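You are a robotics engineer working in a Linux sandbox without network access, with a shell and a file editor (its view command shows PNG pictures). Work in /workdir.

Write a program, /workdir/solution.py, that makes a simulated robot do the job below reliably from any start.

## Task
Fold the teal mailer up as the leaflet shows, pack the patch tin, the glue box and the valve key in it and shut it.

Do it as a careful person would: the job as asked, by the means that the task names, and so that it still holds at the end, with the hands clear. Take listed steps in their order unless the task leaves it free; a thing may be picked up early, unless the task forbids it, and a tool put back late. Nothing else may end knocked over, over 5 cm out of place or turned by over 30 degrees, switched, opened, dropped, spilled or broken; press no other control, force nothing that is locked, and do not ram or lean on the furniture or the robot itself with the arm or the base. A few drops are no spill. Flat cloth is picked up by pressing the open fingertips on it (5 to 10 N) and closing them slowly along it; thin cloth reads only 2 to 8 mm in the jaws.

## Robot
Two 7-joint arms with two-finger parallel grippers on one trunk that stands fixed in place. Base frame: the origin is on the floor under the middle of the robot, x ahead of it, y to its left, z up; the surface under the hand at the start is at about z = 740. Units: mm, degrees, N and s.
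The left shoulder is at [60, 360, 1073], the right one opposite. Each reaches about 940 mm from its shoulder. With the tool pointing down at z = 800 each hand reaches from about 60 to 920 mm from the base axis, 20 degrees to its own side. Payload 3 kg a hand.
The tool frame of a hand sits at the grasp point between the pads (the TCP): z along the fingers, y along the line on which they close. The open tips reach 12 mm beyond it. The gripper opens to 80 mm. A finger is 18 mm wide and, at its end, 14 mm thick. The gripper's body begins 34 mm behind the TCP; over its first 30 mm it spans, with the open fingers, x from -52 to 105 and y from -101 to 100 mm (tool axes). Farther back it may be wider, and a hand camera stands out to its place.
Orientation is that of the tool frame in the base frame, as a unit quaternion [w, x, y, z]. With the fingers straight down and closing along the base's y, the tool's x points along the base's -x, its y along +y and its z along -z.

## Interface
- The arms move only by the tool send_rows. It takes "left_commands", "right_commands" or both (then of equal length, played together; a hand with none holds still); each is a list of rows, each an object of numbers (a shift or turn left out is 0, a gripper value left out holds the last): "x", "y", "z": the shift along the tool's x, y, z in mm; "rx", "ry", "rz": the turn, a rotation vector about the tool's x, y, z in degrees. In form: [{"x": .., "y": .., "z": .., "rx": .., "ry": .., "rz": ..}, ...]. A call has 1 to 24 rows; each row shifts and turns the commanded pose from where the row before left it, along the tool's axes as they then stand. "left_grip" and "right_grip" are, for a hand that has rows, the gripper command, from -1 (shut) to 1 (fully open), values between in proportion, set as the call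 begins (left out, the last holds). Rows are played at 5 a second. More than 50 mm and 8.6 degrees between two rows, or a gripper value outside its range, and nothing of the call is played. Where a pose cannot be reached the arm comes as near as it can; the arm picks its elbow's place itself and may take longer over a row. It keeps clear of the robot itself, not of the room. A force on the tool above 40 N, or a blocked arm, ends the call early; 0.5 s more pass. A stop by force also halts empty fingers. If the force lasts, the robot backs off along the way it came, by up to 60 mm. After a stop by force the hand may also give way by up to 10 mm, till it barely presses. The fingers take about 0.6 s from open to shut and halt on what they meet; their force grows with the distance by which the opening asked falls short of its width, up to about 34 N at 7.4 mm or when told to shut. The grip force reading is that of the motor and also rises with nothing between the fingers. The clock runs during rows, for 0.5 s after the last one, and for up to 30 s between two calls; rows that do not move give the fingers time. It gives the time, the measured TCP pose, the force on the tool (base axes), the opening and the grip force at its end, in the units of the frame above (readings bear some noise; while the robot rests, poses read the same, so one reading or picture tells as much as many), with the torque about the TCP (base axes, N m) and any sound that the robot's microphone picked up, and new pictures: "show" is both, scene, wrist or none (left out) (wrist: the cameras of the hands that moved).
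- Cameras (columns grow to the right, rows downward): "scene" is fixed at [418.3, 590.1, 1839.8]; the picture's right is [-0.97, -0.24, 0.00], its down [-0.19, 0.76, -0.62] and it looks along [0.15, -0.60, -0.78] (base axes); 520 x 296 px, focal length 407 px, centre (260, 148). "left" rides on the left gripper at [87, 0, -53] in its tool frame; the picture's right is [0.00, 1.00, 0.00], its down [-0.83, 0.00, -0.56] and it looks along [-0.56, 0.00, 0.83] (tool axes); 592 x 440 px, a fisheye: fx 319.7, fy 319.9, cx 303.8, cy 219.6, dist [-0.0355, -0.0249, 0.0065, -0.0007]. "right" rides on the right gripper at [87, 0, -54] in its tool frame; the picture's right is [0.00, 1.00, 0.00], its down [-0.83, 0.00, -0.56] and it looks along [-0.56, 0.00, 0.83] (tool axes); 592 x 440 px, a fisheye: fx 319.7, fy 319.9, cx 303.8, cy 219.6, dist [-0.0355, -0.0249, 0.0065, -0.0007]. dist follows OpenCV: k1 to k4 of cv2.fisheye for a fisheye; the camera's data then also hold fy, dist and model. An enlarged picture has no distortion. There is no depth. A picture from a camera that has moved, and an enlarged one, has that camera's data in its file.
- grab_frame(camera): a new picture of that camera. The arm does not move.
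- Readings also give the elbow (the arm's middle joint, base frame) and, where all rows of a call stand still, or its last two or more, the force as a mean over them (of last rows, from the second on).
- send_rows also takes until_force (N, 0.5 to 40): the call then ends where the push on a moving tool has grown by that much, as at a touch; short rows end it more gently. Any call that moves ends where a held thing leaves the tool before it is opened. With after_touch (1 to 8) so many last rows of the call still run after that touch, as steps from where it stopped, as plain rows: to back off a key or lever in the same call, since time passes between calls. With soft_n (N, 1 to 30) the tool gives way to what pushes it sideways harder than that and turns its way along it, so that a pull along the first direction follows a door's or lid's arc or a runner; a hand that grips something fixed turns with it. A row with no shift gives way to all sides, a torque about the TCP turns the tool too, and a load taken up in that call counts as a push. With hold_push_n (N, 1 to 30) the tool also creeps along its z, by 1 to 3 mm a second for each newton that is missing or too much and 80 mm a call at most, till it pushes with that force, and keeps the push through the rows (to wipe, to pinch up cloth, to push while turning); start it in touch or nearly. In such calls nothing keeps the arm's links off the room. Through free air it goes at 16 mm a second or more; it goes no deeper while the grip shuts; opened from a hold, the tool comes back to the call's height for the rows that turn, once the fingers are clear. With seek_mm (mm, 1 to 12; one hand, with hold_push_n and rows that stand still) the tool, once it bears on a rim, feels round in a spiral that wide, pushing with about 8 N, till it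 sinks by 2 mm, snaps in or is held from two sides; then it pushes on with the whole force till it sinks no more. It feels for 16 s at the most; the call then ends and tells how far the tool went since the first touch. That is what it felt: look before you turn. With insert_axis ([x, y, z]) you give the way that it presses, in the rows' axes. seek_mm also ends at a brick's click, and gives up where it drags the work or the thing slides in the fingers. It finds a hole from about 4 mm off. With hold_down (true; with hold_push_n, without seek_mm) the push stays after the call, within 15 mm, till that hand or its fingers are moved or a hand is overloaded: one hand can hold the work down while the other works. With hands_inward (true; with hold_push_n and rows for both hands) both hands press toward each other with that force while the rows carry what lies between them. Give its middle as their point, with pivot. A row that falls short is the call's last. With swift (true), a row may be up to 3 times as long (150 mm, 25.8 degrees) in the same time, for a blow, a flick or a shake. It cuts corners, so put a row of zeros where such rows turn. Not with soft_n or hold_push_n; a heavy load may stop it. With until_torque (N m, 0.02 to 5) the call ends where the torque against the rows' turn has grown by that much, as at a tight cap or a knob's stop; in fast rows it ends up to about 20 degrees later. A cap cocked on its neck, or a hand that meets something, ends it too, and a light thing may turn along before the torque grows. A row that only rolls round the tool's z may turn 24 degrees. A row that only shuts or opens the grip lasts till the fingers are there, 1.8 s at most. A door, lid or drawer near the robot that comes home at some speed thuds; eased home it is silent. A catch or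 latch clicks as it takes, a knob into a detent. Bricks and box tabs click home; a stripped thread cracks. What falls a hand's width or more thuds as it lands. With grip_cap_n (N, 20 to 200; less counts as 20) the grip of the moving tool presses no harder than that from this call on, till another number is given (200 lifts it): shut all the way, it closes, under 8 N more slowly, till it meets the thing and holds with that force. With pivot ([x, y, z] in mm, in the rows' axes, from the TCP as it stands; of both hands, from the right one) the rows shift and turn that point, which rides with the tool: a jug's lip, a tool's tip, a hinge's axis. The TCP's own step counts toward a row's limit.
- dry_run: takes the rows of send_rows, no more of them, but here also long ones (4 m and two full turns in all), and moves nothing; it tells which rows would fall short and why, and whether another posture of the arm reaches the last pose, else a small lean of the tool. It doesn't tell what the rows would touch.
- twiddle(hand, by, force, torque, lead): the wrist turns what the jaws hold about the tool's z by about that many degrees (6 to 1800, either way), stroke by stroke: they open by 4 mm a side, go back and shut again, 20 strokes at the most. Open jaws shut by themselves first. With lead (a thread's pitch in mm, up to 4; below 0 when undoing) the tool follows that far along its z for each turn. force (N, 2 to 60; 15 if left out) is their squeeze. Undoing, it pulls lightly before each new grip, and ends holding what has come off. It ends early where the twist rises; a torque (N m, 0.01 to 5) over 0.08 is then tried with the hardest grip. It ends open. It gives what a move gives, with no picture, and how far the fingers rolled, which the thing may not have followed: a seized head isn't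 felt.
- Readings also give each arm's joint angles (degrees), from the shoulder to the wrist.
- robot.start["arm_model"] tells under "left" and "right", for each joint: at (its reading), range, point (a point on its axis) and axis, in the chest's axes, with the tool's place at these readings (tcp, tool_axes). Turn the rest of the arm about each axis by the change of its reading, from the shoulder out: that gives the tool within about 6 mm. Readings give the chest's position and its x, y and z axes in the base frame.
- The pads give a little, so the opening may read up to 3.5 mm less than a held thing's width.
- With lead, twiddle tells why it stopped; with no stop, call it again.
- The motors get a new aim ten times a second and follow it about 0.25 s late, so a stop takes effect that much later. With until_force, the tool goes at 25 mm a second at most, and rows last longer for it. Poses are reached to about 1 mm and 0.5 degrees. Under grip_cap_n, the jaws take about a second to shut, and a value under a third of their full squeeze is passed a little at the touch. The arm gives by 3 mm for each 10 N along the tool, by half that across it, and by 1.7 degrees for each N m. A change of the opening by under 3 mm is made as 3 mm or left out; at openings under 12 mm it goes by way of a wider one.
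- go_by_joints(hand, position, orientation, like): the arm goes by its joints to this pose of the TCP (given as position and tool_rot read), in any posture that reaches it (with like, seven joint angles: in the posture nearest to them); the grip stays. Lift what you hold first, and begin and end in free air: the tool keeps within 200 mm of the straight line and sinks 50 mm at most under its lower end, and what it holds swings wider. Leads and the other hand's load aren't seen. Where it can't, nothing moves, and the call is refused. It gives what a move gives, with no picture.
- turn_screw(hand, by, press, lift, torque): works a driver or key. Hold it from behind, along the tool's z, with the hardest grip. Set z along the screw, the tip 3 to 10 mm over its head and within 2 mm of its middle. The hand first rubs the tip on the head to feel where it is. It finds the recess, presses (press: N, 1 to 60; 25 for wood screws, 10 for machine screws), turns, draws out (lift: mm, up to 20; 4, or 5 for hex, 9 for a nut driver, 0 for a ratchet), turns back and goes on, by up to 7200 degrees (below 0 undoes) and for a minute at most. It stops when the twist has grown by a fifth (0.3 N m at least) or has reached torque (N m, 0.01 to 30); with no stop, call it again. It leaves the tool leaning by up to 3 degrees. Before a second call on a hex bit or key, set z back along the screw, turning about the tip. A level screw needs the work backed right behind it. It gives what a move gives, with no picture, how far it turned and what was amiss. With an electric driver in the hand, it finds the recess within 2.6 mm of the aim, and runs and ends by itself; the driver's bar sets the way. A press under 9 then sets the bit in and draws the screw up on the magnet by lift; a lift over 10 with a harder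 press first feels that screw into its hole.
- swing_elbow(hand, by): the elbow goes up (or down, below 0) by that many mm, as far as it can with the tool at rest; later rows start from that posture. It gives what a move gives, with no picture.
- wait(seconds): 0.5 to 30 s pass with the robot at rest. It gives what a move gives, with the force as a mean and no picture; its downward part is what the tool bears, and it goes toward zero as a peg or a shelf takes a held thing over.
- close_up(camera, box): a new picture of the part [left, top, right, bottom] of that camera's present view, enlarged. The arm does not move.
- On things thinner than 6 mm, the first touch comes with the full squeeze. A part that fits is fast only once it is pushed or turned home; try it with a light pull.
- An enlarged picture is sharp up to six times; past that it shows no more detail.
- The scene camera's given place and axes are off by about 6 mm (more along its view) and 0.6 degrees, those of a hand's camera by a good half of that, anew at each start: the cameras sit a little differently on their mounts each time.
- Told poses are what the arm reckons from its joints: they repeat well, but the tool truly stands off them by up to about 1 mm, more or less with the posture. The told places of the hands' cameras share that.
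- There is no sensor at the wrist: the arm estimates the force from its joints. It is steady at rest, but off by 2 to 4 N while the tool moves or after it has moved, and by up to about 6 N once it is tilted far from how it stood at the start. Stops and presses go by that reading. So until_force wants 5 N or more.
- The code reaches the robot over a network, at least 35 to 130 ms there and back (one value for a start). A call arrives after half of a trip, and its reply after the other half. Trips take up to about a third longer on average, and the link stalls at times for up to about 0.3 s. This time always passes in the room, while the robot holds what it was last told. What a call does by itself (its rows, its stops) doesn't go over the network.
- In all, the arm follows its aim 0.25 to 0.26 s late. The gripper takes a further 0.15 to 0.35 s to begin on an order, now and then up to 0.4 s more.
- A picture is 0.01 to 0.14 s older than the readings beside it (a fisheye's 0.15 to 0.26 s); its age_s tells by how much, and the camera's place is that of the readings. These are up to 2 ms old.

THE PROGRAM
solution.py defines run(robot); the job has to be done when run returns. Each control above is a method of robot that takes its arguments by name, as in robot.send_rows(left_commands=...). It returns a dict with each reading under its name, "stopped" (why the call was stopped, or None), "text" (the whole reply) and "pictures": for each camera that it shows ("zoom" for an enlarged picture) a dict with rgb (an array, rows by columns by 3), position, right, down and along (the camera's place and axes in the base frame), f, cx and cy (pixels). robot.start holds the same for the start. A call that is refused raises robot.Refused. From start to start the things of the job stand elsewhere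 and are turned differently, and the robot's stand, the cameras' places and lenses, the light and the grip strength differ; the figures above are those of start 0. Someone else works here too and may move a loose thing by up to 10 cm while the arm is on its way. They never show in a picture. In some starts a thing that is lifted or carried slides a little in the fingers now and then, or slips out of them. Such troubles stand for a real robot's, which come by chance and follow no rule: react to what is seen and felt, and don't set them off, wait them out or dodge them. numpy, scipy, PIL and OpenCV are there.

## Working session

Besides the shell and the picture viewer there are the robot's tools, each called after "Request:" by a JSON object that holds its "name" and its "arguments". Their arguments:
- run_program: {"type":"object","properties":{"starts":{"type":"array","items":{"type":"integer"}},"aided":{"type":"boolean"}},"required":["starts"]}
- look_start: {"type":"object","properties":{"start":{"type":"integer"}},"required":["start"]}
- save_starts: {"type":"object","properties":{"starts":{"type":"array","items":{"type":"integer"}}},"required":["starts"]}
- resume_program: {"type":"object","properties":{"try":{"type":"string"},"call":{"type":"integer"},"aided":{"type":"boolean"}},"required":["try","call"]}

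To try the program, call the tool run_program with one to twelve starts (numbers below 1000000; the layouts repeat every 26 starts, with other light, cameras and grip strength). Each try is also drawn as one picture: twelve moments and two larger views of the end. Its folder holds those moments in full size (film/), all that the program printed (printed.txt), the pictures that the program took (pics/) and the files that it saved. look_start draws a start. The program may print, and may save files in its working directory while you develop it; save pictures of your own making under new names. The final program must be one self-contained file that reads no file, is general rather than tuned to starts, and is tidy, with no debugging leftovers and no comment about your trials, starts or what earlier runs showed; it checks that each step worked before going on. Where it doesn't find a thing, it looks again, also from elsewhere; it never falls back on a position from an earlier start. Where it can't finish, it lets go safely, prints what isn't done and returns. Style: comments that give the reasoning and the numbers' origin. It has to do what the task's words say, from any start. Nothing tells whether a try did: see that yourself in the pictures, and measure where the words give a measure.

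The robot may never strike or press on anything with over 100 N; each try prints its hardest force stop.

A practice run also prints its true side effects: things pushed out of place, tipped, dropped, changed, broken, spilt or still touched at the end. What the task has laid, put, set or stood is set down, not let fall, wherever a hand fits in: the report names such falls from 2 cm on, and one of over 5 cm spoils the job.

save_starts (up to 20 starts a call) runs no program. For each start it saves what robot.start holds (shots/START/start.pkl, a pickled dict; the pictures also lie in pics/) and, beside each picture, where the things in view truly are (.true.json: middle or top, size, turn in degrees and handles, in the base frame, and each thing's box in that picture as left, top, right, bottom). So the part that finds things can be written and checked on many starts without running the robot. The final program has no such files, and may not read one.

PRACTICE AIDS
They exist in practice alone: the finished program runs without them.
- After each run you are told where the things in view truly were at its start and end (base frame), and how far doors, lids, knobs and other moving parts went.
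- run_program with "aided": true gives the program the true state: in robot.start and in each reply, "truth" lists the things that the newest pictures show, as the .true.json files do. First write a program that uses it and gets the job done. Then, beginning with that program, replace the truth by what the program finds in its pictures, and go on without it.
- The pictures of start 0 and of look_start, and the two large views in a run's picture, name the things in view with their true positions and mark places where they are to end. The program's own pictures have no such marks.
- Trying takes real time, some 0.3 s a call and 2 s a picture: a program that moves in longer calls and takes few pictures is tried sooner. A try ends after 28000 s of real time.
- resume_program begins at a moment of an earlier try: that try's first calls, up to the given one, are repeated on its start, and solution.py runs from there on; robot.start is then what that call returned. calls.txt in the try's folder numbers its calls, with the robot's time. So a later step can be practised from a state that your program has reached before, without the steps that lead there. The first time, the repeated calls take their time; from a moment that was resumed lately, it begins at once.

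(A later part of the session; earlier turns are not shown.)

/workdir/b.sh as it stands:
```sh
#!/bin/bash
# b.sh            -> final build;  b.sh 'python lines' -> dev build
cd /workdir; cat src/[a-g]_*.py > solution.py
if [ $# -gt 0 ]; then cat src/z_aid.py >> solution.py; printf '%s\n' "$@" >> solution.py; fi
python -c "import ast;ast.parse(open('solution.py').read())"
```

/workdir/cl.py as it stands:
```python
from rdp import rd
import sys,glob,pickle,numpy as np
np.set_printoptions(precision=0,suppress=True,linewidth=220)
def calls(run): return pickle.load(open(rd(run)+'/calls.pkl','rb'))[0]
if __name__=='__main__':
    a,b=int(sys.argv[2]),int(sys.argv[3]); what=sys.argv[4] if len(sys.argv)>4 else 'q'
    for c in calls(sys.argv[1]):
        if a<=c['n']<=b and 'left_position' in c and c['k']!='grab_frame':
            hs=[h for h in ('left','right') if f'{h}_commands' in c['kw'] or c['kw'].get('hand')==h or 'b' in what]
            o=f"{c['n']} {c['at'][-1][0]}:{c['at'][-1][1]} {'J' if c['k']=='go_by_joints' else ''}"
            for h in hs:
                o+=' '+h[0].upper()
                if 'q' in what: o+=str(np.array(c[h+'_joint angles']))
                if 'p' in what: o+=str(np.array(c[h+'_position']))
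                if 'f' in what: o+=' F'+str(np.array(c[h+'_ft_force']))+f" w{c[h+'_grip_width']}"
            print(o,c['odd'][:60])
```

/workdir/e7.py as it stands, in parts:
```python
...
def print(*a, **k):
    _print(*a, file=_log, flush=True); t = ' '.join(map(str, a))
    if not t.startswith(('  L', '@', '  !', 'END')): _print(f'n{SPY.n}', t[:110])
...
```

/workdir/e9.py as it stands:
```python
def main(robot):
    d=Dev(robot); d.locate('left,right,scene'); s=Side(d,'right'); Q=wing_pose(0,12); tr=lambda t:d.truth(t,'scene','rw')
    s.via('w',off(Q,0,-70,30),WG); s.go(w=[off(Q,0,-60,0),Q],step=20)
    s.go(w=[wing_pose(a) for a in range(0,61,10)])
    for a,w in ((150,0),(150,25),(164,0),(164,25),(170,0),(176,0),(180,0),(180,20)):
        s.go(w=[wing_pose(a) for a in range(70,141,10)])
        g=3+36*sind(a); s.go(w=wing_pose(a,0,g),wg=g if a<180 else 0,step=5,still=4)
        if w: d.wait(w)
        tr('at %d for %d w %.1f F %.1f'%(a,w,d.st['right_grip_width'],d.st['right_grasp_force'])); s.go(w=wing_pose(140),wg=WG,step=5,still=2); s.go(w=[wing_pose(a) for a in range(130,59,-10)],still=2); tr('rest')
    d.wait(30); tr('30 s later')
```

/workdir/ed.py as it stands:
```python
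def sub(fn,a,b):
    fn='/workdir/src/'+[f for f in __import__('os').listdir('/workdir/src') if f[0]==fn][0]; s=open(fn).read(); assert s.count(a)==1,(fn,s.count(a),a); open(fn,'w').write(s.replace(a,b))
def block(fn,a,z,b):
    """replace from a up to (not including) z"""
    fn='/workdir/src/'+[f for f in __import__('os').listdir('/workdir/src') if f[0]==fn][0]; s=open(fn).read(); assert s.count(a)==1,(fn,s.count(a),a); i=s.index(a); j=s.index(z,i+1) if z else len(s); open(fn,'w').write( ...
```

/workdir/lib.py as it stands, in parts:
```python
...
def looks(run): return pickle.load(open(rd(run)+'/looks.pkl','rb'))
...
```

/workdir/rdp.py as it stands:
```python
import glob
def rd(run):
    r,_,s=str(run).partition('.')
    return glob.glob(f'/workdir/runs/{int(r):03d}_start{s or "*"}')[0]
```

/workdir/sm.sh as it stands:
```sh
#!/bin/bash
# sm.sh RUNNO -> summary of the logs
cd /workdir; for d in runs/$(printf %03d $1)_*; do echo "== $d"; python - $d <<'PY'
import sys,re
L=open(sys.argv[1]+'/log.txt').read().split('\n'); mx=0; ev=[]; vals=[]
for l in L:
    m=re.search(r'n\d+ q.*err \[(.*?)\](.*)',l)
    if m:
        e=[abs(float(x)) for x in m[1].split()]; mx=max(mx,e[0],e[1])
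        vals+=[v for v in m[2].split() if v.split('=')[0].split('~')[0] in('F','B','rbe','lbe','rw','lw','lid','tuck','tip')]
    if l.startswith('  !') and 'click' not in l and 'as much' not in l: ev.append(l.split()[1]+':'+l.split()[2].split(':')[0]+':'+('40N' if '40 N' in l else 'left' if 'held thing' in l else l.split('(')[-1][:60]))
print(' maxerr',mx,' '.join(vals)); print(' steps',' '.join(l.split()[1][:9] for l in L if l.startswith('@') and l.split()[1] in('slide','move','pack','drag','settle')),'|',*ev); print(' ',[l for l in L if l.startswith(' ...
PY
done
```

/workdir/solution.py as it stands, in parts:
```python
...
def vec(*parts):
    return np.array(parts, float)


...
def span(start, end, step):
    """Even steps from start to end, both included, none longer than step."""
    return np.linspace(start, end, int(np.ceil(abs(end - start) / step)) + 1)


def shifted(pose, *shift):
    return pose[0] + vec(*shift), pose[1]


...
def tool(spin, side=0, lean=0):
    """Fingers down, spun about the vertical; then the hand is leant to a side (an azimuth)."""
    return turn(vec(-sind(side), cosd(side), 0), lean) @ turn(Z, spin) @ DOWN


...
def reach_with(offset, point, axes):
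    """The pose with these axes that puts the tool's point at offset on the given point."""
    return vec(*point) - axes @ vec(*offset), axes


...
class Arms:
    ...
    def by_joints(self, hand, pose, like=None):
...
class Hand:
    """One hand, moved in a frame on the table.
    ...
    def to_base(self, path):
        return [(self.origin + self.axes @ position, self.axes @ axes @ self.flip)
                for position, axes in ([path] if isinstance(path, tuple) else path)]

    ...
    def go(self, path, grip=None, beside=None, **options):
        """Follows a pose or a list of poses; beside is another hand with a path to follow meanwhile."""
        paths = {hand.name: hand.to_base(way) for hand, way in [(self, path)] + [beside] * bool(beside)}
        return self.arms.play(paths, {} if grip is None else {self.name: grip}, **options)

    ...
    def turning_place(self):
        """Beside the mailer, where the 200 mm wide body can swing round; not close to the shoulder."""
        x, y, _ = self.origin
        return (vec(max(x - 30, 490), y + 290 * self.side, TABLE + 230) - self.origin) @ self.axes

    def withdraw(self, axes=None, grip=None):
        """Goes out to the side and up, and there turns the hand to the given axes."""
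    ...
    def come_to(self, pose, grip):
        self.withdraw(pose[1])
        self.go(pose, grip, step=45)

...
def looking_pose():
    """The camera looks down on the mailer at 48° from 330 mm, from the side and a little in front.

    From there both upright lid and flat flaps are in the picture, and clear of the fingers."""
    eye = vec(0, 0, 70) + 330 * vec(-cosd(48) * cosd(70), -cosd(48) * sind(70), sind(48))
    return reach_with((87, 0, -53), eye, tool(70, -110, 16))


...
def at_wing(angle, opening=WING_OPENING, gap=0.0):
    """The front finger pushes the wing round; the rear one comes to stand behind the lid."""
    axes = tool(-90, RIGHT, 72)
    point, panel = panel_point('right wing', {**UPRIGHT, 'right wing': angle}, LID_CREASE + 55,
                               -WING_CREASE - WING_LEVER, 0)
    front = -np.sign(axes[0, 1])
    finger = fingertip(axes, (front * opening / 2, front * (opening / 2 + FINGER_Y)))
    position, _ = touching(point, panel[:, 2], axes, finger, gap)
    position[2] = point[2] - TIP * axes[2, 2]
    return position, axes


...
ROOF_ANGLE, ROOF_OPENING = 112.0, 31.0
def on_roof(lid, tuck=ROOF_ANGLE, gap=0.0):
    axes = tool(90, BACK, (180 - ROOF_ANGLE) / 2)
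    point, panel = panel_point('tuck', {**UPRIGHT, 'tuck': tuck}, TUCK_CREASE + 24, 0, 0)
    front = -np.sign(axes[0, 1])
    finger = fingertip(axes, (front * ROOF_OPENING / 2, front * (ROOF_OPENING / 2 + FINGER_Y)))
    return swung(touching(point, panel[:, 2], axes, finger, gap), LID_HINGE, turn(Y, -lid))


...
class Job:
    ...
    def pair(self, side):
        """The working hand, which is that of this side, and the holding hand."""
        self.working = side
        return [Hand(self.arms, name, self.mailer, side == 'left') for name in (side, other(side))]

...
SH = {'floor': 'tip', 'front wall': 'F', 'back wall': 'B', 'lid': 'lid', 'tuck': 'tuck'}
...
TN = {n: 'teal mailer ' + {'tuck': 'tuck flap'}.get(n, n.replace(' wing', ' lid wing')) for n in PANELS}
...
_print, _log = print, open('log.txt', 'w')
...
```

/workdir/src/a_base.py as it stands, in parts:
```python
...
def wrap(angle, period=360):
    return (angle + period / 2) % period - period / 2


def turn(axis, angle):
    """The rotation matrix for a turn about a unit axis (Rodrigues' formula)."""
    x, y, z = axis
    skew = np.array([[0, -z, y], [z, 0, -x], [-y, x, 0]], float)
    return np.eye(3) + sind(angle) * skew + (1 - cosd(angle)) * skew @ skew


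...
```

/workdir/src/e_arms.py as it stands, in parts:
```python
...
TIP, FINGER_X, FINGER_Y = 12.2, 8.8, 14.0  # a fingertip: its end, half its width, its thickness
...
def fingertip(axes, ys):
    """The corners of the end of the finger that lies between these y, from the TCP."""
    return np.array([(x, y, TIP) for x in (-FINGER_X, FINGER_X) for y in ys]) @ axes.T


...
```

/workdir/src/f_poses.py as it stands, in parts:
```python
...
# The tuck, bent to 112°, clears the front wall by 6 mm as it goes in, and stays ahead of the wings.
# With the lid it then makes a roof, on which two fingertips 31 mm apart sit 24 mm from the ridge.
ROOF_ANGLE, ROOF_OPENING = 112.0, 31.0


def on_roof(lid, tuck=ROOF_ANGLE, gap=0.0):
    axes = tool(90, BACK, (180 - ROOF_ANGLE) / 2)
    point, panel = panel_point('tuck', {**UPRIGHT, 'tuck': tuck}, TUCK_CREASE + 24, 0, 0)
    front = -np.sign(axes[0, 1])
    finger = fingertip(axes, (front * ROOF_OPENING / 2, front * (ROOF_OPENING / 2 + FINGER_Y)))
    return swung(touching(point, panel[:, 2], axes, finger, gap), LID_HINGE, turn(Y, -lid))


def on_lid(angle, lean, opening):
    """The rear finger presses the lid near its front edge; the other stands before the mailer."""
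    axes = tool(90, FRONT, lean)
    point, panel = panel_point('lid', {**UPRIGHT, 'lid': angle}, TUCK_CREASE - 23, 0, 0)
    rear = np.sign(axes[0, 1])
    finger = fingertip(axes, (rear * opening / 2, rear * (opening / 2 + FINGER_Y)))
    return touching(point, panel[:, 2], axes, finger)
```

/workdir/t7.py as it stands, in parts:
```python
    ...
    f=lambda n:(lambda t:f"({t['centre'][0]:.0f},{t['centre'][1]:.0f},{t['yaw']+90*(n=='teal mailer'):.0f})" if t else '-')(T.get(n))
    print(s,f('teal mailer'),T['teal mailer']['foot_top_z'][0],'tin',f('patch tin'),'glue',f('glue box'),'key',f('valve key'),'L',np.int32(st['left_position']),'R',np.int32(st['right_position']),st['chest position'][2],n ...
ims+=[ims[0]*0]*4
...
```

```bash
cd /workdir; ./sm.sh 68; tail -32 runs/068_start6/log.txt
```

```text
== runs/068_start0
 maxerr 1.8 tip=13(+0) B~13 F=88(-1) tip=0(+1) lid=1(+1) B~67 rbe=73(+2) lbe=73(+1) B=85(+1) B~88 B=89(-0) rbe=81(-6) B~89 tuck=71(+1) rw=101(+2) lw=102(+1) lid=91(-1) tuck=88(-0)
 steps move slide slide slide slide pack pack pack | 80:slide:40N 161:fold_back_wall:40N
  ["END {'patch tin': ([574.0, -4.0, 751.0], -137.0, 0), 'glue box': ([566.0, 42.0, 751.0], 4.0, 0), 'valve key': ([572.0, -47.0, 751.0], -176.0, 0)}"]
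== runs/068_start10
 maxerr 5.7 tip=13(-0) B~12 F=88(-0) tip=0(-0) lid=1(+1) B~67 rbe=72(+1) lbe=73(+1) B=85(+1) B~87 B=89(-0) B~89 tuck=72(+1) rw=100(+2) lw=101(+1) lid=91(-0) tuck~88
 steps move move move slide slide slide slide pack pack pack |
  ["END {'patch tin': ([568.0, -4.0, 751.0], -102.0, 0), 'glue box': ([563.0, 41.0, 751.0], -179.0, 0), 'valve key': ([566.0, -46.0, 751.0], 2.0, 0)}"]
== runs/068_start11
 maxerr 1.1 tip=13(-0) B~12 F=90(-0) tip=0(+0) lid=2(+1) B~67 rbe=73(+1) lbe=73(+1) B=85(+1) B~87 B=89(-0) B~89 tuck=71(+1) rw=98(+2) lw=98(+0) lid=91(-7) tuck~94
 steps move move slide slide slide pack pack pack | 96:slide:40N 162:fold_back_wall:40N 188:slide:40N 189:slide:40N
  ["END {'patch tin': ([564.0, -4.0, 751.0], 166.0, 0), 'glue box': ([560.0, 41.0, 751.0], 3.0, 0), 'valve key': ([564.0, -45.0, 751.0], -177.0, 0)}"]
== runs/068_start12
 maxerr 4.7 tip=13(-0) B~12 F=91(-0) tip=0(+1) lid=-1(+1) B~46 tip=0(+1) lid=1(+0) B~71 rbe=73(+1) lbe=73(+1) B=85(+1) B~88 B=89(-0) B~89 tuck=72(+1) rw=100(+2) lw=98(+1) lid=91(-23) tuck~111
 steps move move slide slide slide slide slide pack pack pack | 178:fold_back_wall:40N 225:slide:40N
  ["END {'patch tin': ([573.0, -6.0, 751.0], -24.0, 0), 'glue box': ([567.0, 43.0, 751.0], 2.0, 0), 'valve key': ([570.0, -49.0, 751.0], 2.0, 0)}"]
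== runs/068_start13
 maxerr 0.7 tip=13(-0) B~12 F=87(-1) tip=0(+0) lid=1(+1) B~67 rbe=72(+0) lbe=74(+0) B=85(+0) B~87 B=89(-0) B~88 tuck=71(+1) rw=103(+1) lw=103(+1) lid=91(-0) tuck~88
 steps move move move slide slide slide pack pack pack | 40:move:40N
  ["END {'patch tin': ([571.0, -14.0, 751.0], -82.0, 0), 'glue box': ([566.0, 32.0, 751.0], -178.0, 0), 'valve key': ([570.0, -54.0, 751.0], -178.0, 0)}"]
== runs/068_start3
 maxerr 1.7 tip=13(+0) B~12 F=88(-1) tip=0(+1) B~24 lid~2 tip=0(+0) lid=1(+0) B~68 rbe=74(+0) lbe=74(-0) B=85(+0) B~87 B=89(-1) B~88 tuck=70(+1) rw=101(+1) lw=102(+0) lid=91(+0) tuck~88
 steps move move slide slide slide slide slide pack pack pack | 113:slide:40N 179:fold_back_wall:40N 209:fold_back_wall:40N 235:slide:40N 236:slide:40N 237:slide:40N
  ["END {'patch tin': ([571.0, -4.0, 751.0], -149.0, 0), 'glue box': ([566.0, 44.0, 751.0], 1.0, 0), 'valve key': ([569.0, -44.0, 751.0], -178.0, 0)}"]
== runs/068_start6
 maxerr 1.6 tip=12(+1) B~13 F=87(-0) tip=0(+0) lid=1(+1) B~67 rbe=72(+1) lbe=75(+1) B=86(+1) B~88 B=89(-0) B~88 tuck=71(+1) rw=102(-6) lw=102(+2) lid=34(+0) tuck=71(-0) lid=48(+1) tuck=56(-1) lid=51(+1) tuck=56(-1)
 steps move move move slide slide slide pack pack pack | 522:shut_lid:right hand): passed its limit at 46 N
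  ["END {'patch tin': ([594.0, -14.0, 751.0], -76.0, 0), 'glue box': ([578.0, 30.0, 751.0], -178.0, 0), 'valve key': ([572.0, -61.0, 751.0], -179.0, 0)}"]
== runs/068_start9
 maxerr 1.8 tip=12(+0) B~12 F=87(-0) tip=0(+0) lid=1(+1) B~67 rbe=72(+0) lbe=74(+0) B=85(+0) B~87 B=89(-0) B~89 tuck=73(+1) rw=103(-0) lw=103(+0) lid=91(-0) tuck~88
 steps move move slide slide slide pack pack pack |
  ["END {'patch tin': ([575.0, -10.0, 751.0], 84.0, 0), 'glue box': ([569.0, 38.0, 751.0], -178.0, 0), 'valve key': ([573.0, -51.0, 751.0], -179.0, 0)}"]
  L26 n390 q0.87 (576,-3,0) err [-0.5 -0.2  0.4] 
  L27 glue box [581.5  32.9 179. ] err [ 1.5 -1.1 -1. ]
  L28 valve key None 
@ pack valve key n390 784s
@ take valve key n390 784s
  L29 valve key [ 648.5 -411.4  110.5] err [ 1.5 -0.4 -0.5]
  L30 held valve key slid [0. 0. 0.] (array([ 0.2, -0.8,  0. ]), 0)
  L31 n414 q0.88 (575,-4,0) err [0.1 0.  0.3] 
  L32 valve key [582.5 -48.3   2.5] err [ 1.5 -0.3  1.5]
  L33 patch tin None 
@ pack patch tin n414 824s
@ take patch tin n414 824s
  L34 patch tin [513.  394.5   0. ] err [ 0.   0.5 -0. ]
  L35 held patch tin slid [-2.9  0.   0. ] (array([-1.5,  0.4,  0. ]), 0)
  L36 n437 q0.88 (575,-4,0) err [0.1 0.  0.3] 
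  L37 patch tin [584.4 -10.4   0. ] err [ 1.4 -0.4  0. ]
@ fold_tuck  n437 861s
  L38 n465 q0.88 (575,-6,1) err [ 0.4  0.3 -0.2] tuck=71(+1)
@ fold_wing right n465 915s
  L39 n489 q0.80 (576,-7,1) err [0.3 0.  0.3] rw=102(-6)
@ fold_wing left n489 981s
  L40 n513 q0.69 (575,-6,1) err [ 1.3 -0.5  0.3] lw=102(+2)
@ shut_lid  n513 1049s
  ! 522 shut_lid:1502 stopped in row 8 (right hand): passed its limit at 46 N
shut the lid: stopped in row 8 (right hand): the force on the tool passed its limit at 46 N (the readings are from after the stop); the commanded pose is now the measured one
  L41 n531 q0.68 (571,-6,1) err [ 0.6 -0.4  0.1] lid=34(+0) tuck=71(-0)
@ shut_lid  n531 1083s
  L42 n547 q0.88 (569,-8,2) err [ 0.8 -0.1  0.1] lid=48(+1) tuck=56(-1)
@ shut_lid  n547 1116s
  L43 n563 q0.87 (576,-10,3) err [0.9 0.1 0.1] lid=51(+1) tuck=56(-1)
Not done: could not shut the lid
END {'patch tin': ([594.0, -14.0, 751.0], -76.0, 0), 'glue box': ([578.0, 30.0, 751.0], -178.0, 0), 'valve key': ([572.0, -61.0, 751.0], -179.0, 0)}
```

```bash
cd /workdir && python cl.py 68.6 514 548 pf; cat t17.py t20.py; python t20.py 68.6 38 39 40 41 42; python t17.py 68.6 40 41 42
```

```text
514 withdraw:830 J R[ 547. -297.  970.] F[0. 1. 4.] w80.0 
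515 come_to:834  R[ 627. -105.  977.] F[-0. -1.  4.] w31.5 
516 shut_lid:1495  R[625.  -5. 917.] F[-1. -1.  1.] w31.5 
517 shut_lid:1496  R[620.  -5. 894.] F[-2. -1.  6.] w31.8 
518 shut_lid:1497  R[542.  -7. 839.] F[ 4. -1. 26.] w34.9 
519 shut_lid:1497  R[542.  -7. 839.] F[ 4. -1. 26.] w34.9 
520 shut_lid:1498  R[542.  -7. 846.] F[ 5. -2. 21.] w32.2 
521 shut_lid:1501  R[538.  -7. 846.] F[ 5. -0. 19.] w41.6 
522 shut_lid:1502  R[539.  -8. 848.] F[-1. -0.  3.] w40.3 stopped in row 8 (right hand): the force on the tool passed 
523 let_go:1210  R[539.  -7. 849.] F[ 1. -0.  3.] w62.2 
524 let_go:1211  R[534.  -8. 928.] F[-2.  0.  2.] w62.2 
525 withdraw:830 J L[547. 283. 970.] F[-0. -1. -1.] w80.0 
526 withdraw:823  R[ 547. -296.  969.] F[-2. -0.  2.] w80.0 
527 withdraw:830 J R[ 546. -297.  970.] F[-1.  0.  2.] w80.0 
528 pictures_of_mailer:1142  L[ 534.  109. 1029.] F[-0. -1. -0.] w80.0 R[ 534. -122. 1028.] F[-2.  2.  0.] w80.0 
531 pictures_of_mailer:1145  L[547. 284. 971.] F[-1. -3. -0.] w80.0 R[ 546. -297.  970.] F[-2.  1.  3.] w80.0 
532 withdraw:830 J R[ 542. -297.  970.] F[-2.  1.  1.] w80.0 
533 come_to:834  R[ 561. -108.  957.] F[-2.  0.  3.] w30.7 
534 shut_lid:1495  R[558.  -7. 898.] F[-2. -0.  2.] w30.7 
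535 shut_lid:1496  R[567.  -7. 875.] F[-1.  0.  3.] w30.7 
536 shut_lid:1497  R[535.  -8. 829.] F[-2.  2.  3.] w30.7 
537 shut_lid:1498  R[534.  -8. 836.] F[-1.  2.  4.] w30.7 
538 shut_lid:1501  R[529.  -8. 836.] F[-1.  1.  4.] w39.8 
539 shut_lid:1502  R[521.  -7. 820.] F[ 1.  1. 15.] w39.7 
540 shut_lid:1504  R[518.  -8. 873.] F[-3.  1.  1.] w39.7 
541 withdraw:830 J L[542. 283. 970.] F[ 2. -1. -2.] w80.0 
542 withdraw:823  R[ 542. -297.  970.] F[-1. -0.  1.] w79.7 
543 withdraw:830 J R[ 542. -297.  970.] F[0. 1. 1.] w79.7 
544 pictures_of_mailer:1142  L[ 529.  108. 1029.] F[-0. -2. -0.] w80.0 R[ 530. -123. 1028.] F[-1. -1.  2.] w79.7 
547 pictures_of_mailer:1145  L[542. 283. 970.] F[ 0. -1.  1.] w80.0 R[ 541. -296.  970.] F[-2.  2.  3.] w79.7 
548 withdraw:830 J R[ 540. -298.  970.] F[-1.  2.  0.] w79.7 
exec(open('/workdir/lib.py').read())
import sys
L=looks(sys.argv[1]); ims=[]
for i in sys.argv[2:]:
    l=L[int(i)]
    for v in mkviews(l['views']):
        ims.append(overlay(v,l['est']) if l['kind']=='look' else v.picture['rgb'])
sheet(ims,min(4,len(ims)) if max(i.shape[1] for i in ims)<480 else 3 if len(ims)>4 else 2)
exec(open('/workdir/lib.py').read())
import sys
SH = {'floor': 'tip', 'front wall': 'F', 'back wall': 'B', 'lid': 'lid', 'tuck': 'tuck'}
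SH.update({f'{s} {n}': s[0] + k for s in HANDS for n, k in (('front ear', 'fe'), ('back ear', 'be'), ('wing', 'w'), ('outer wall', 'o'), ('wall top', 't'), ('inner wall', 'i'))})
L=looks(sys.argv[1])
for i in sys.argv[2:]:
    l=L[int(i)]; e=l['est']; t=l['truth'] or {}
    print(i,' '.join(f"{SH.get(k,k)}={e[k]:.0f}/{t.get(k,float('nan')):.0f}" for k in e if abs(e[k])>2.5 or abs(t.get(k,0))>2.5))
38 x=576/575 y=-6/-6 F=86/nan B=87/nan lid=4/0 tuck=73/71 lfe=90/89 lbe=89/nan lo=90/nan lt=83/82 li=96/97 rfe=90/89 rbe=90/nan ro=90/90 rt=83/84 ri=96/95
39 x=576/576 y=-7/-7 F=86/nan B=87/nan lid=4/-1 tuck=72/71 lfe=90/89 lbe=90/nan lo=90/nan lt=83/82 li=96/98 rfe=90/89 rbe=90/nan rw=96/102 ro=90/90 rt=83/84 ri=96/95
40 x=576/575 y=-6/-6 F=89/nan B=88/nan lid=3/-1 tuck=73/71 lfe=90/89 lbe=90/nan lw=104/102 lo=90/nan lt=83/82 li=96/98 rfe=90/89 rbe=90/nan rw=98/102 ro=90/90 rt=83/83 ri=96/96
41 x=571/571 y=-7/-6 F=90/nan B=92/nan lid=35/34 tuck=71/71 lfe=90/89 lbe=90/nan lw=104/102 lo=90/nan lt=83/82 li=96/98 rfe=90/89 rbe=90/nan rw=98/102 ro=90/90 rt=83/83 ri=96/96
42 x=570/569 y=-9/-8 F=91/nan B=92/nan lid=50/48 tuck=55/56 lfe=90/90 lbe=90/nan lw=105/102 lo=90/nan lt=83/82 li=96/98 rfe=90/90 rbe=90/nan rw=98/102 ro=90/90 rt=83/83 ri=96/96
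```

View /workdir/pics/m.png

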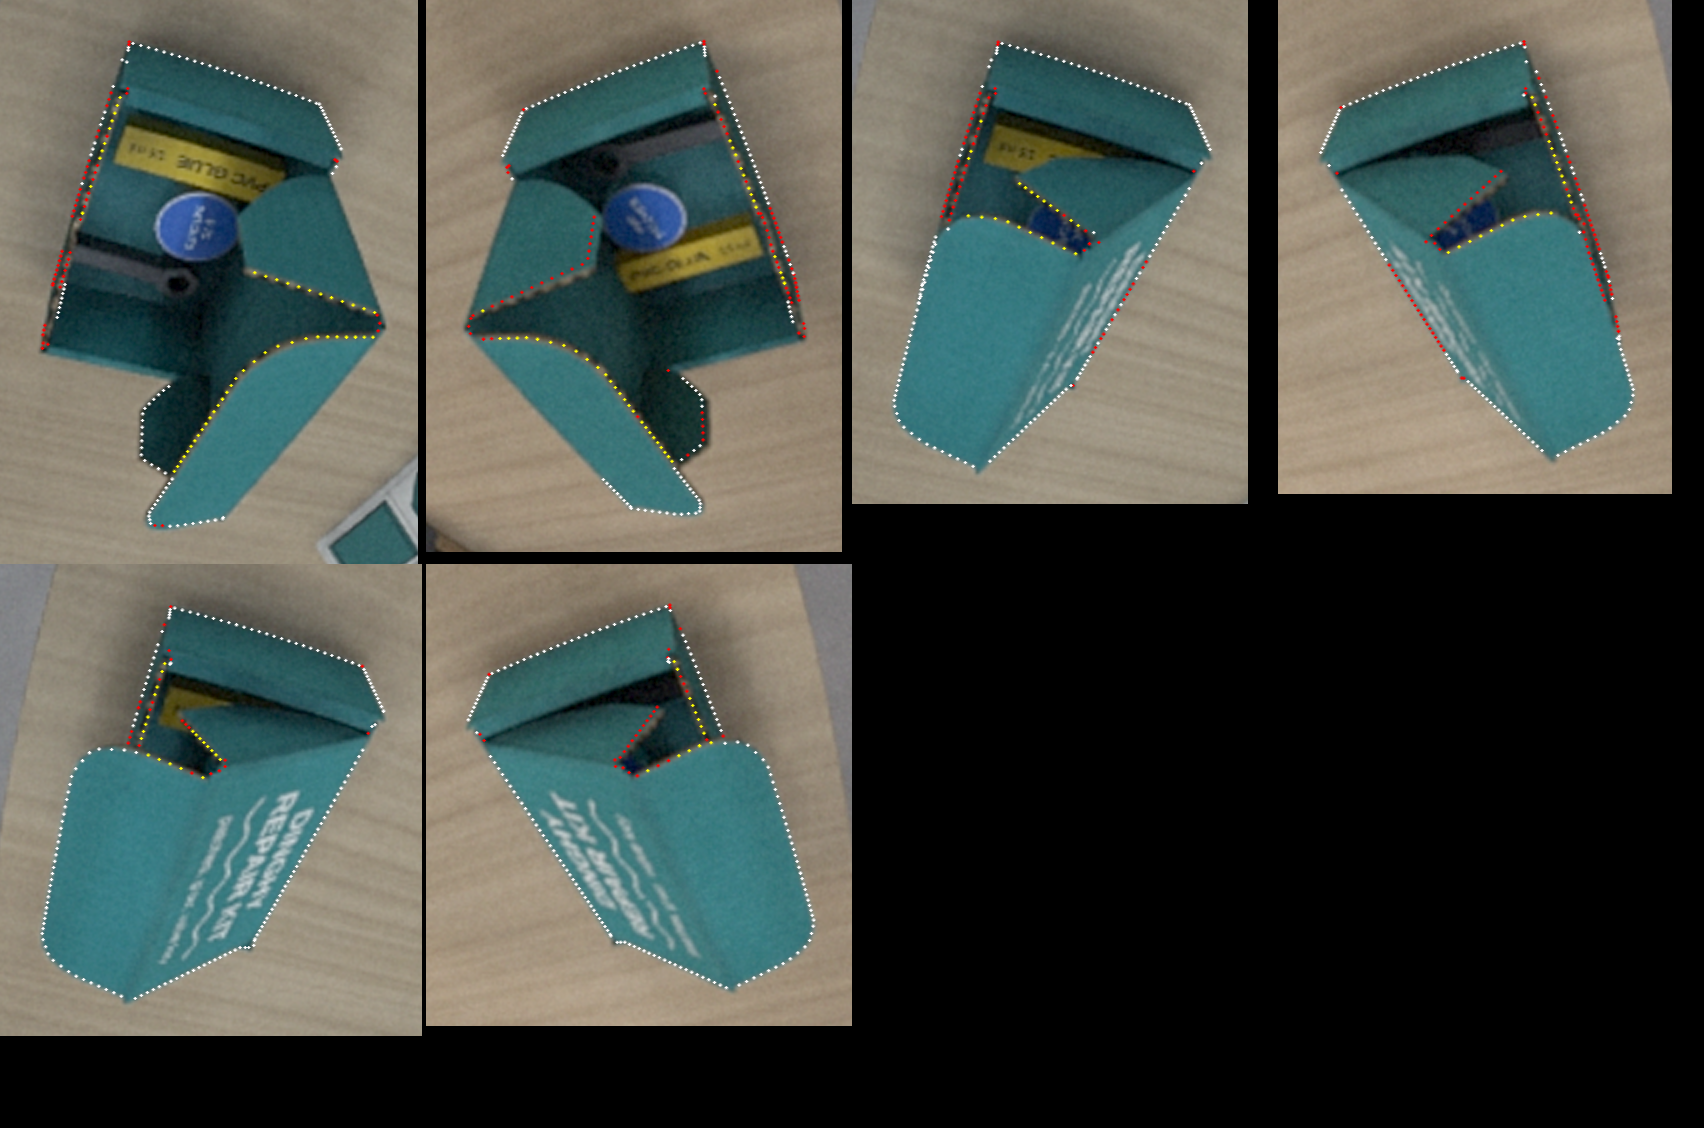

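```bash
cd /workdir && cat rs.sh; cat > p1.py <<'E'
def tr(job,tag=''):
    job.robot.T={}; job.robot.grab_frame(camera='scene'); T=job.robot.T; r=job.arms.reply
    m=T.get('teal mailer front wall')
    _print(tag,' '.join(f"{SH[n]}={T[TN[n]]['now']:.0f}" for n in ('front wall','back wall','lid','tuck','left wing','right wing') if TN[n] in T), m and m['pivot'], vec(*r['right_ft_force']), r['right_grip_width'], vec(*r['right_position'])-job.arms.aims['right'][0])
def shut_lid(self):
    work, _ = self.pair('right')
    lid, tuck = self.mailer['lid'], self.mailer['tuck']
    start = on_roof(lid, tuck, 8)
    work.come_to(shifted(start, 0, -100, 60), ROOF_OPENING)
    work.go([shifted(start, 0, 0, 40), start], step=20); tr(self,'start')
    work.go([on_roof(lid, angle) for angle in span(tuck, ROOF_ANGLE, 5)], still=1); tr(self,'roof')
    for a in (20,35,45,50,55,60,65,70):
        work.go([on_roof(angle) for angle in span(lid, a, 3)], still=1, retries=0); lid=a; tr(self,a)
    self.robot.grab_frame(camera='right')
    left=Hand(self.arms,'left',self.mailer,True); left.go(looking_pose(),step=45); self.robot.grab_frame(camera='left')
    raise SystemExit
Job.shut_lid=shut_lid
E
./rs.sh 68.6 513 && cat p1.py >> solution.py
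```

```text
#!/bin/bash
# rs.sh RUN N [python lines] -> dev build that resumes the run at its call N
cd /workdir; r=$(python -c "from rdp import rd;print(rd('$1'))"); n=$2; shift; shift
blob=$(python -c "
import pickle,base64
S=pickle.load(open('$r/calls.pkl','rb'))[1]
if $n not in S: raise SystemExit(str(list(S)))
print(base64.b64encode(pickle.dumps(S[$n])).decode())") && ./b.sh "resume_from('$blob')" "$@" && echo $r
/workdir/runs/068_start6
```

Request:
{"name": "resume_program", "arguments": {"try": "068_start6", "call": 513, "aided": true}}

```text
start 6: the program ran to its end; ended at 1075 s after 26 calls; force stops 0; side effects: rk box lid is still touched; picture: runs/069_start6/film.png
truly, at the start (base frame, mm): teal mailer middle [551.0, -71.0, 742.0], turned -103.0 degrees; patch tin middle [510.0, 188.0, 748.0], turned -118.0 degrees; teal mailer inside top [555.0, -72.0, 743.0], turned -103.0 degrees; glue box middle [543.0, -387.0, 748.0], turned 134.0 degrees; valve key middle [622.0, -283.0, 748.0], turned -71.0 degrees; teal mailer left inner wall middle [590.0, 106.0, 742.0], turned to -0.0 degrees (shut 90.0, open 0.0); teal mailer left wall top middle [583.0, 75.0, 742.0], turned to -0.0 degrees (shut 90.0, open 0.0); teal mailer left outer wall middle [576.0, 44.0, 742.0], turned to 0.0 degrees (shut 90.0, open 0.0); teal mailer left front ear middle [497.0, 51.0, 742.0], turned to 0.0 degrees (shut 90.0, open 0.0); teal mailer left back ear middle [651.0, 17.0, 742.0], turned to -0.0 degrees (shut 90.0, open 0.0); teal mailer right inner wall middle [511.0, -248.0, 742.0], turned to -0.0 degrees (shut 90.0, open 0.0); teal mailer right wall top middle [518.0, -217.0, 742.0], turned to -0.0 degrees (shut 90.0, open 0.0);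 teal mailer right outer wall middle [525.0, -186.0, 742.0], turned to 0.0 degrees (shut 90.0, open 0.0); teal mailer front wall middle [472.0, -54.0, 741.0], turned to -0.0 degrees (shut 90.0, open 0.0); teal mailer left lid wing middle [728.0, -10.0, 741.0], turned to 0.0 degrees (shut 90.0, open 0.0); teal mailer right back ear middle [605.0, -193.0, 741.0], turned to -0.0 degrees (shut 90.0, open 0.0)
truly, at the end (base frame, mm): teal mailer middle [581.0, -7.0, 741.0], turned -89.0 degrees; glue box middle [581.0, 31.0, 751.0], turned -179.0 degrees; valve key middle [574.0, -56.0, 751.0], turned 179.0 degrees; teal mailer tuck flap middle [535.0, -8.0, 809.0], turned to 104.1 degrees (shut 90.0, open 0.0); teal mailer lid middle [584.0, -7.0, 817.0], turned to 68.3 degrees (shut 90.0, open 0.0); teal mailer front wall middle [529.0, -8.0, 770.0], turned to 89.6 degrees (shut 90.0, open 0.0); teal mailer right lid wing middle [578.0, -80.0, 798.0], turned to 102.0 degrees (shut 90.0, open 0.0); teal mailer left lid wing middle [575.0, 65.0, 798.0], turned to 102.2 degrees (shut 90.0, open 0.0); teal mailer right wall top middle [583.0, -92.0, 800.0], turned to 83.0 degrees (shut 90.0, open 0.0); teal mailer left wall top middle [579.0, 78.0, 800.0], turned to 81.7 degrees (shut 90.0, open 0.0); teal mailer right front ear middle [553.0, -93.0, 769.0], turned to 89.4 degrees (shut 90.0, open 0.0); teal mailer right inner wall middle [582.0, -88.0, 772.0], turned to 96.2 degrees (shut 90.0, open 0.0); teal mailer left inner wall middle [579.0, 74.0, 772.0], turned to 97.5 degrees (shut 90.0, open 0.0); teal mailer back wall middle [632.0, -6.0, 771.0], turned to 91.3 degrees (shut 90.0, open 0.0); teal mailer right outer wall middle [583.0, -95.0, 771.0], turned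 to 89.6 degrees (shut 90.0, open 0.0); teal mailer left outer wall middle [579.0, 82.0, 771.0], turned to 89.6 degrees (shut 90.0, open 0.0)
truly, parts that move: teal mailer left inner wall turns from 90 (shut) to 0 (open) degrees: -0 at the start, -0 to 110.4 on the way, 97.5 at the end; teal mailer left wall top turns from 90 (shut) to 0 (open) degrees: -0 at the start, -0.1 to 98.4 on the way, 81.7 at the end; teal mailer left outer wall turns from 90 (shut) to 0 (open) degrees: 0 at the start, 0 to 90.4 on the way, 89.6 at the end; teal mailer left front ear turns from 90 (shut) to 0 (open) degrees: 0 at the start, -28.9 to 172 on the way, 89.4 at the end; teal mailer left back ear turns from 90 (shut) to 0 (open) degrees: -0 at the start, -5.3 to 90 on the way, 89.5 at the end; teal mailer right inner wall turns from 90 (shut) to 0 (open) degrees: -0 at the start, -0 to 109.9 on the way, 96.2 at the end; teal mailer right wall top turns from 90 (shut) to 0 (open) degrees: -0 at the start, -0 to 99.4 on the way, 83 at the end; teal mailer right outer wall turns from 90 (shut) to 0 (open) degrees: 0 at the start, 0 to 90.4 on the way, 89.6 at the end
  c /= stddev[:, None]
start B=90 lid=-1 tuck=71 lw=102 rw=102 None [-0.7  0.8  2.7] 31.5 [-0.3 -0.1  0.2]
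roof B=90 lid=2 tuck=110 lw=102 rw=102 None [-1.9  1.8  4.8] 31.8 [-0.2  0.5  0.7]
20 F=90 B=91 lid=13 tuck=115 lw=102 rw=102 [521.0, -8.0, 741.0] [ 0.3 -0.4  5.6] 31.0 [0.7 0.2 1.7]
35 F=90 B=91 lid=28 tuck=116 lw=102 rw=102 [521.0, -8.0, 741.0] [-1.3  2.2  5.2] 31.4 [-0.2  0.4  1.4]
45 F=90 B=91 lid=40 tuck=116 lw=102 rw=102 [521.0, -8.0, 741.0] [-1.5  0.4  6.6] 31.4 [-0.7 -0.1  1.3]
50 F=90 B=91 lid=45 tuck=115 lw=102 rw=102 [522.0, -8.0, 741.0] [-1.1  0.6  4.7] 31.5 [-0.6  0.3  0.8]
55 F=90 B=91 lid=52 tuck=114 lw=102 rw=102 [523.0, -8.0, 741.0] [-2.2  1.5  4.6] 31.5 [-0.8  0.2 -0.2]
60 F=90 B=91 lid=57 tuck=113 lw=102 rw=102 [525.0, -8.0, 741.0] [-2.4  2.3  3.2] 31.5 [-0.5 -0.  -0. ]
65 F=90 B=91 lid=63 tuck=108 lw=102 rw=102 [527.0, -7.0, 741.0] [-4.  -0.3  3.1] 31.4 [0.1 0.3 0. ]
70 F=90 lid=68 tuck=104 lw=102 rw=102 [529.0, -8.0, 741.0] [-0.5  1.1  3.5] 31.0 [-0.  -0.4 -0. ]
```

```bash
cd /workdir && cat > p2.py <<'E'
def main(robot):
    job=Job(robot); job.mailer={'x':575,'y':-6,'yaw':1}
    tr(job,'now'); _print({k:(t['centre'],t.get('tilt')) for k,t in robot.T.items() if 'pivot' not in t})
    robot.grab_frame(camera='right')
    left=Hand(job.arms,'left',job.mailer,True)
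    eye=vec(-150,-260,130); left.withdraw(); 
    ax=tool(50,-130,35); job.arms.by_joints('left',left.to_base((left.turning_place(),ax))[0]); left.go(reach_with((87,0,-53),vec(-170,-210,170),ax),step=45,still=2)
    o=robot.grab_frame(camera='left'); robot.close_up(camera='left',box=[146,60,446,283]); tr(job,'now')
E
./rs.sh 68.6 513 && sed -n 1,4p p1.py >> solution.py && cat p2.py >> solution.py
```

```text
/workdir/runs/068_start6
```

Request:
{"name": "resume_program", "arguments": {"try": "068_start6", "call": 519, "aided": true}}

```text
start 6: the program ran to its end; ended at 1066 s after 1 calls; force stops 0; side effects: rk box lid is still touched; rk box flap is still touched; picture: runs/070_start6/film.png
truly, at the start (base frame, mm): teal mailer middle [551.0, -71.0, 742.0], turned -103.0 degrees; patch tin middle [510.0, 188.0, 748.0], turned -118.0 degrees; teal mailer inside top [555.0, -72.0, 743.0], turned -103.0 degrees; glue box middle [543.0, -387.0, 748.0], turned 134.0 degrees; valve key middle [622.0, -283.0, 748.0], turned -71.0 degrees; teal mailer left inner wall middle [590.0, 106.0, 742.0], turned to -0.0 degrees (shut 90.0, open 0.0); teal mailer left wall top middle [583.0, 75.0, 742.0], turned to -0.0 degrees (shut 90.0, open 0.0); teal mailer left outer wall middle [576.0, 44.0, 742.0], turned to 0.0 degrees (shut 90.0, open 0.0); teal mailer left front ear middle [497.0, 51.0, 742.0], turned to 0.0 degrees (shut 90.0, open 0.0); teal mailer left back ear middle [651.0, 17.0, 742.0], turned to -0.0 degrees (shut 90.0, open 0.0); teal mailer right inner wall middle [511.0, -248.0, 742.0], turned to -0.0 degrees (shut 90.0, open 0.0); teal mailer right wall top middle [518.0, -217.0, 742.0], turned to -0.0 degrees (shut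 90.0, open 0.0); teal mailer right outer wall middle [525.0, -186.0, 742.0], turned to 0.0 degrees (shut 90.0, open 0.0); teal mailer front wall middle [472.0, -54.0, 741.0], turned to -0.0 degrees (shut 90.0, open 0.0); teal mailer left lid wing middle [728.0, -10.0, 741.0], turned to 0.0 degrees (shut 90.0, open 0.0); teal mailer right back ear middle [605.0, -193.0, 741.0], turned to -0.0 degrees (shut 90.0, open 0.0)
truly, at the end (base frame, mm): teal mailer middle [580.0, -7.0, 742.0], turned -89.0 degrees; patch tin middle [596.0, -9.0, 751.0], turned -79.0 degrees; teal mailer inside top [584.0, -7.0, 743.0], turned -89.0 degrees; glue box middle [581.0, 32.0, 751.0], turned -179.0 degrees; valve key middle [573.0, -53.0, 751.0], turned 178.0 degrees; teal mailer tuck flap middle [537.0, -8.0, 825.0], turned to 105.4 degrees (shut 90.0, open 0.0); teal mailer lid middle [587.0, -7.0, 825.0], turned to 58.5 degrees (shut 90.0, open 0.0); teal mailer front wall middle [529.0, -8.0, 770.0], turned to 90.7 degrees (shut 90.0, open 0.0); teal mailer right lid wing middle [578.0, -79.0, 807.0], turned to 102.0 degrees (shut 90.0, open 0.0); teal mailer left lid wing middle [574.0, 66.0, 807.0], turned to 102.2 degrees (shut 90.0, open 0.0); teal mailer right wall top middle [582.0, -92.0, 800.0], turned to 83.1 degrees (shut 90.0, open 0.0); teal mailer left wall top middle [578.0, 78.0, 800.0], turned to 81.7 degrees (shut 90.0, open 0.0); teal mailer right front ear middle [553.0, -93.0, 769.0], turned to 89.5 degrees (shut 90.0, open 0.0); teal mailer left inner wall middle [578.0, 75.0, 772.0], turned to 97.5 degrees (shut 90.0, open 0.0); teal mailer right inner wall middle [582.0, -88.0, 772.0], turned to 96.2 degrees (shut 90.0, open 0.0); teal mailer back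 wall middle [631.0, -6.0, 771.0], turned to 91.3 degrees (shut 90.0, open 0.0)
truly, parts that move: teal mailer left inner wall turns from 90 (shut) to 0 (open) degrees: -0 at the start, -0 to 97.5 on the way, 97.5 at the end; teal mailer left wall top turns from 90 (shut) to 0 (open) degrees: -0 at the start, -0 to 81.7 on the way, 81.7 at the end; teal mailer left outer wall turns from 90 (shut) to 0 (open) degrees: 0 at the start, 0 to 89.6 on the way, 89.6 at the end; teal mailer left front ear turns from 90 (shut) to 0 (open) degrees: 0 at the start, 0 to 0 on the way, 0 at the end; teal mailer left back ear turns from 90 (shut) to 0 (open) degrees: -0 at the start, -0 to -0 on the way, -0 at the end; teal mailer right inner wall turns from 90 (shut) to 0 (open) degrees: -0 at the start, -0 to 96.2 on the way, 96.2 at the end; teal mailer right wall top turns from 90 (shut) to 0 (open) degrees: -0 at the start, -0 to 83.1 on the way, 83.1 at the end; teal mailer right outer wall turns from 90 (shut) to 0 (open) degrees: 0 at the start, 0 to 89.6 on the way, 89.6 at the end
now F=91 B=91 lid=58 tuck=105 lw=102 rw=102 [528.0, -8.0, 741.0] [ 4.1 -1.2 26. ] 34.9 [0. 0. 0.]
n514   File "solution.py", line 1804, in run
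n514     try: (main if 'main' in globals() else _run)(SPY)
n514          ~~~~~~~~~~~~~~~~~~~~~~~~~~~~~~~~~~~~~~~^^^^^
n514   File "solution.py", line 1816, in main
n514     tr(job,'now'); _print({k:(t['centre'],t.get('tilt')) for k,t in robot.T.items() if 'pivot' not in t})
n514                               ~^^^^^^^^^^
n514 KeyError: 'centre'
n514
```

```bash
cd /workdir && cat > t30.py <<'E'
exec(open('/workdir/lib.py').read())
import sys
for r in sys.argv[1:]:
    print(r)
    for i,l in enumerate(looks(r)):
        if l['kind']=='look' and len(l['latched'])==2:
            t=l['truth'] or l['est']; o=[]
            for n in ('glue box','valve key','patch tin'):
                T=l['T'].get(n)
                if T and T['centre'][2]>750: p=(vec(*T['centre'])-vec(t['x'],t['y'],0))@turn(Z,t['yaw']); o.append(f"{n[:3]} {p[0]:.0f},{p[1]:.0f},{wrap(T['yaw']-t['yaw'],180):.0f}")
            print('  ',i,' | '.join(o))
E
python t30.py 68.6 68.0 68.12 68.9 67.5; python - <<'E'
from ed import *
sub('f','''# With the lid it then makes a roof, on which two fingertips 31 mm apart sit 24 mm from the ridge.
ROOF_ANGLE, ROOF_OPENING = 112.0, 31.0
''','''# With the lid it then makes a roof, on which two fingertips 42 mm apart sit 34 mm from the ridge.
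# On a shorter lever the tuck pushes back so hard that the mailer slides away from under the fingers.
ROOF_ANGLE, ROOF_OPENING, ROOF_LEVER = 112.0, 42.0, 34.0
''')
sub('f',"TUCK_CREASE + 24, 0, 0)","TUCK_CREASE + ROOF_LEVER, 0, 0)")
sub('f','''def on_lid(angle, lean, opening):''','''def on_lid(angle, lean):''')
sub('f',"TUCK_CREASE - 23, 0, 0)","TUCK_CREASE - ROOF_LEVER + 1, 0, 0)")
sub('f',"(rear * opening / 2, rear * (opening / 2 + FINGER_Y))","(rear * ROOF_OPENING / 2, rear * (ROOF_OPENING / 2 + FINGER_Y))")
E
cat > t31.py <<'E'
exec(open('/workdir/lib.py').read())
for f in ('e_arms','f_poses'): exec(open(f'/workdir/src/{f}.py').read())
def fing(p):
    s=-np.sign(p[1][0,1]); f=fingertip(p[1],(s*21,s*35))+p[0]; r=fingertip(p[1],(-s*21,-s*35))+p[0]; return p[0][[0,2]],f[:2][:,[0,2]].ravel(),r[:2][:,[0,2]].ravel()
for a in (0,55,60,64): print(a,*fing(on_roof(a)))
for a,l in ((64,30),(66,27),(68,24),(70,20),(72,14),(76,8),(82,0),(90,-8),(94,-8)): print(a,l,*fing(on_lid(a,l)))
E
python t31.py
```

```text
68.6
   22 
   26 glu 4,37,0
   31 glu 5,37,-0 | val 6,-44,1
   36 glu 5,37,-0 | val 6,-44,1 | pat 8,-6,-87
   38 glu 6,37,-0 | val 5,-43,-0 | pat 8,-5,-88
   39 glu 4,37,0 | val -8,-45,-3 | pat 17,-2,-81
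   40 glu 5,37,-0 | val -7,-45,-3 | pat 18,-2,-80
   41 glu 4,38,0 | val -6,-47,-3 | pat 18,-3,-80
   42 glu 4,39,-1 | val -7,-49,-3 | pat 18,-4,-80
   43 glu 4,40,-1 | val -7,-51,-2 | pat 18,-5,-79
68.0
   19 
   23 glu 5,36,-0
   28 glu 5,37,1 | val 6,-44,-0
   33 glu 5,37,1 | val 6,-44,-0 | pat 9,-6,39
   35 glu 4,36,0 | val 6,-44,0 | pat 9,-5,39
   36 glu 4,36,0 | val 5,-43,0 | pat 9,-6,39
   37 glu 4,37,-0 | val 5,-44,-0 | pat 9,-6,39
   38 glu 5,40,-0 | val 4,-49,-0 | pat 9,-7,39
68.12
   23 
   27 glu 3,37,0
   32 glu 3,37,0 | val 4,-44,0
   37 glu 4,37,-0 | val 4,-44,-0 | pat 8,-5,-25
   39 glu 3,37,0 | val 4,-44,0 | pat 8,-5,-25
   40 glu 3,38,1 | val 4,-43,1 | pat 8,-5,-25
   41 glu 4,38,0 | val 4,-43,0 | pat 7,-5,-25
   42 glu 3,42,1 | val 4,-50,1 | pat 8,-7,-25
68.9
   20 
   24 glu 5,38,1
   29 glu 5,38,1 | val 7,-43,-0
   34 glu 5,38,1 | val 7,-43,-0 | pat 9,-7,82
   36 glu 5,38,1 | val 6,-42,-0 | pat 9,-6,82
   37 glu 5,37,1 | val 7,-43,-0 | pat 9,-7,82
   38 glu 4,37,0 | val 6,-44,-1 | pat 8,-7,82
   39 glu 5,40,0 | val 6,-49,-1 | pat 9,-8,82
67.5
   20 
   24 glu 5,37,0
   29 glu 4,37,1 | val 6,-45,1
   34 glu 4,37,1 | val 6,-45,1 | pat 9,-6,43
   36 glu 5,37,0 | val 6,-44,0 | pat 9,-6,42
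   37 glu 5,38,1 | val 6,-44,-0 | pat 9,-6,42
   38 glu 5,37,1 | val 6,-44,-0 | pat 9,-6,42
   39 glu 5,39,-0 | val 6,-50,-0 | pat 10,-7,42
0 [ 43.79 146.59] [ 19.56 148.21   7.96 156.04] [ 54.38 124.73  65.99 116.9 ]
55 [-23.85 103.35] [-39.08  84.44 -52.15  79.42] [  0.13  99.49  13.2  104.5 ]
60 [-27.34  96.62] [-40.86  76.45 -53.45  70.31] [ -3.12  94.86   9.47 101.  ]
64 [-29.7   91.03] [-41.79  69.97 -53.91  62.97] [-5.41 90.97  6.71 97.97]
64 30 [-32.04  90.64] [-44.13  69.57 -56.25  62.57] [-7.76 90.57  4.37 97.57]
66 27 [-33.1   89.85] [-46.27  69.44 -58.75  63.09] [-8.85 88.51  3.62 94.87]
68 24 [-34.05  89.03] [-48.27  69.34 -61.06  63.65] [-9.9  86.42  2.89 92.12]
70 20 [-34.86  88.61] [-50.42  69.96 -63.58  65.17] [-10.95  84.33   2.2   89.12]
72 14 [-35.49  89.02] [-52.91  72.1  -66.5   68.71] [-12.16  82.26   1.42  85.65]
76 8 [-37.02  87.17] [-56.12  72.16 -69.98  70.22] [-14.53  78.01  -0.67  79.96]
82 0 [-39.85  83.6 ] [-60.85  71.4  -74.85  71.4 ] [-18.85  71.4   -4.85  71.4 ]
90 -8 [-43.2   78.45] [-65.7   69.29 -79.56  71.24] [-24.11  63.45 -10.24  61.5 ]
94 -8 [-44.15  74.07] [-66.64  64.91 -80.51  66.86] [-25.05  59.07 -11.19  57.12]
```

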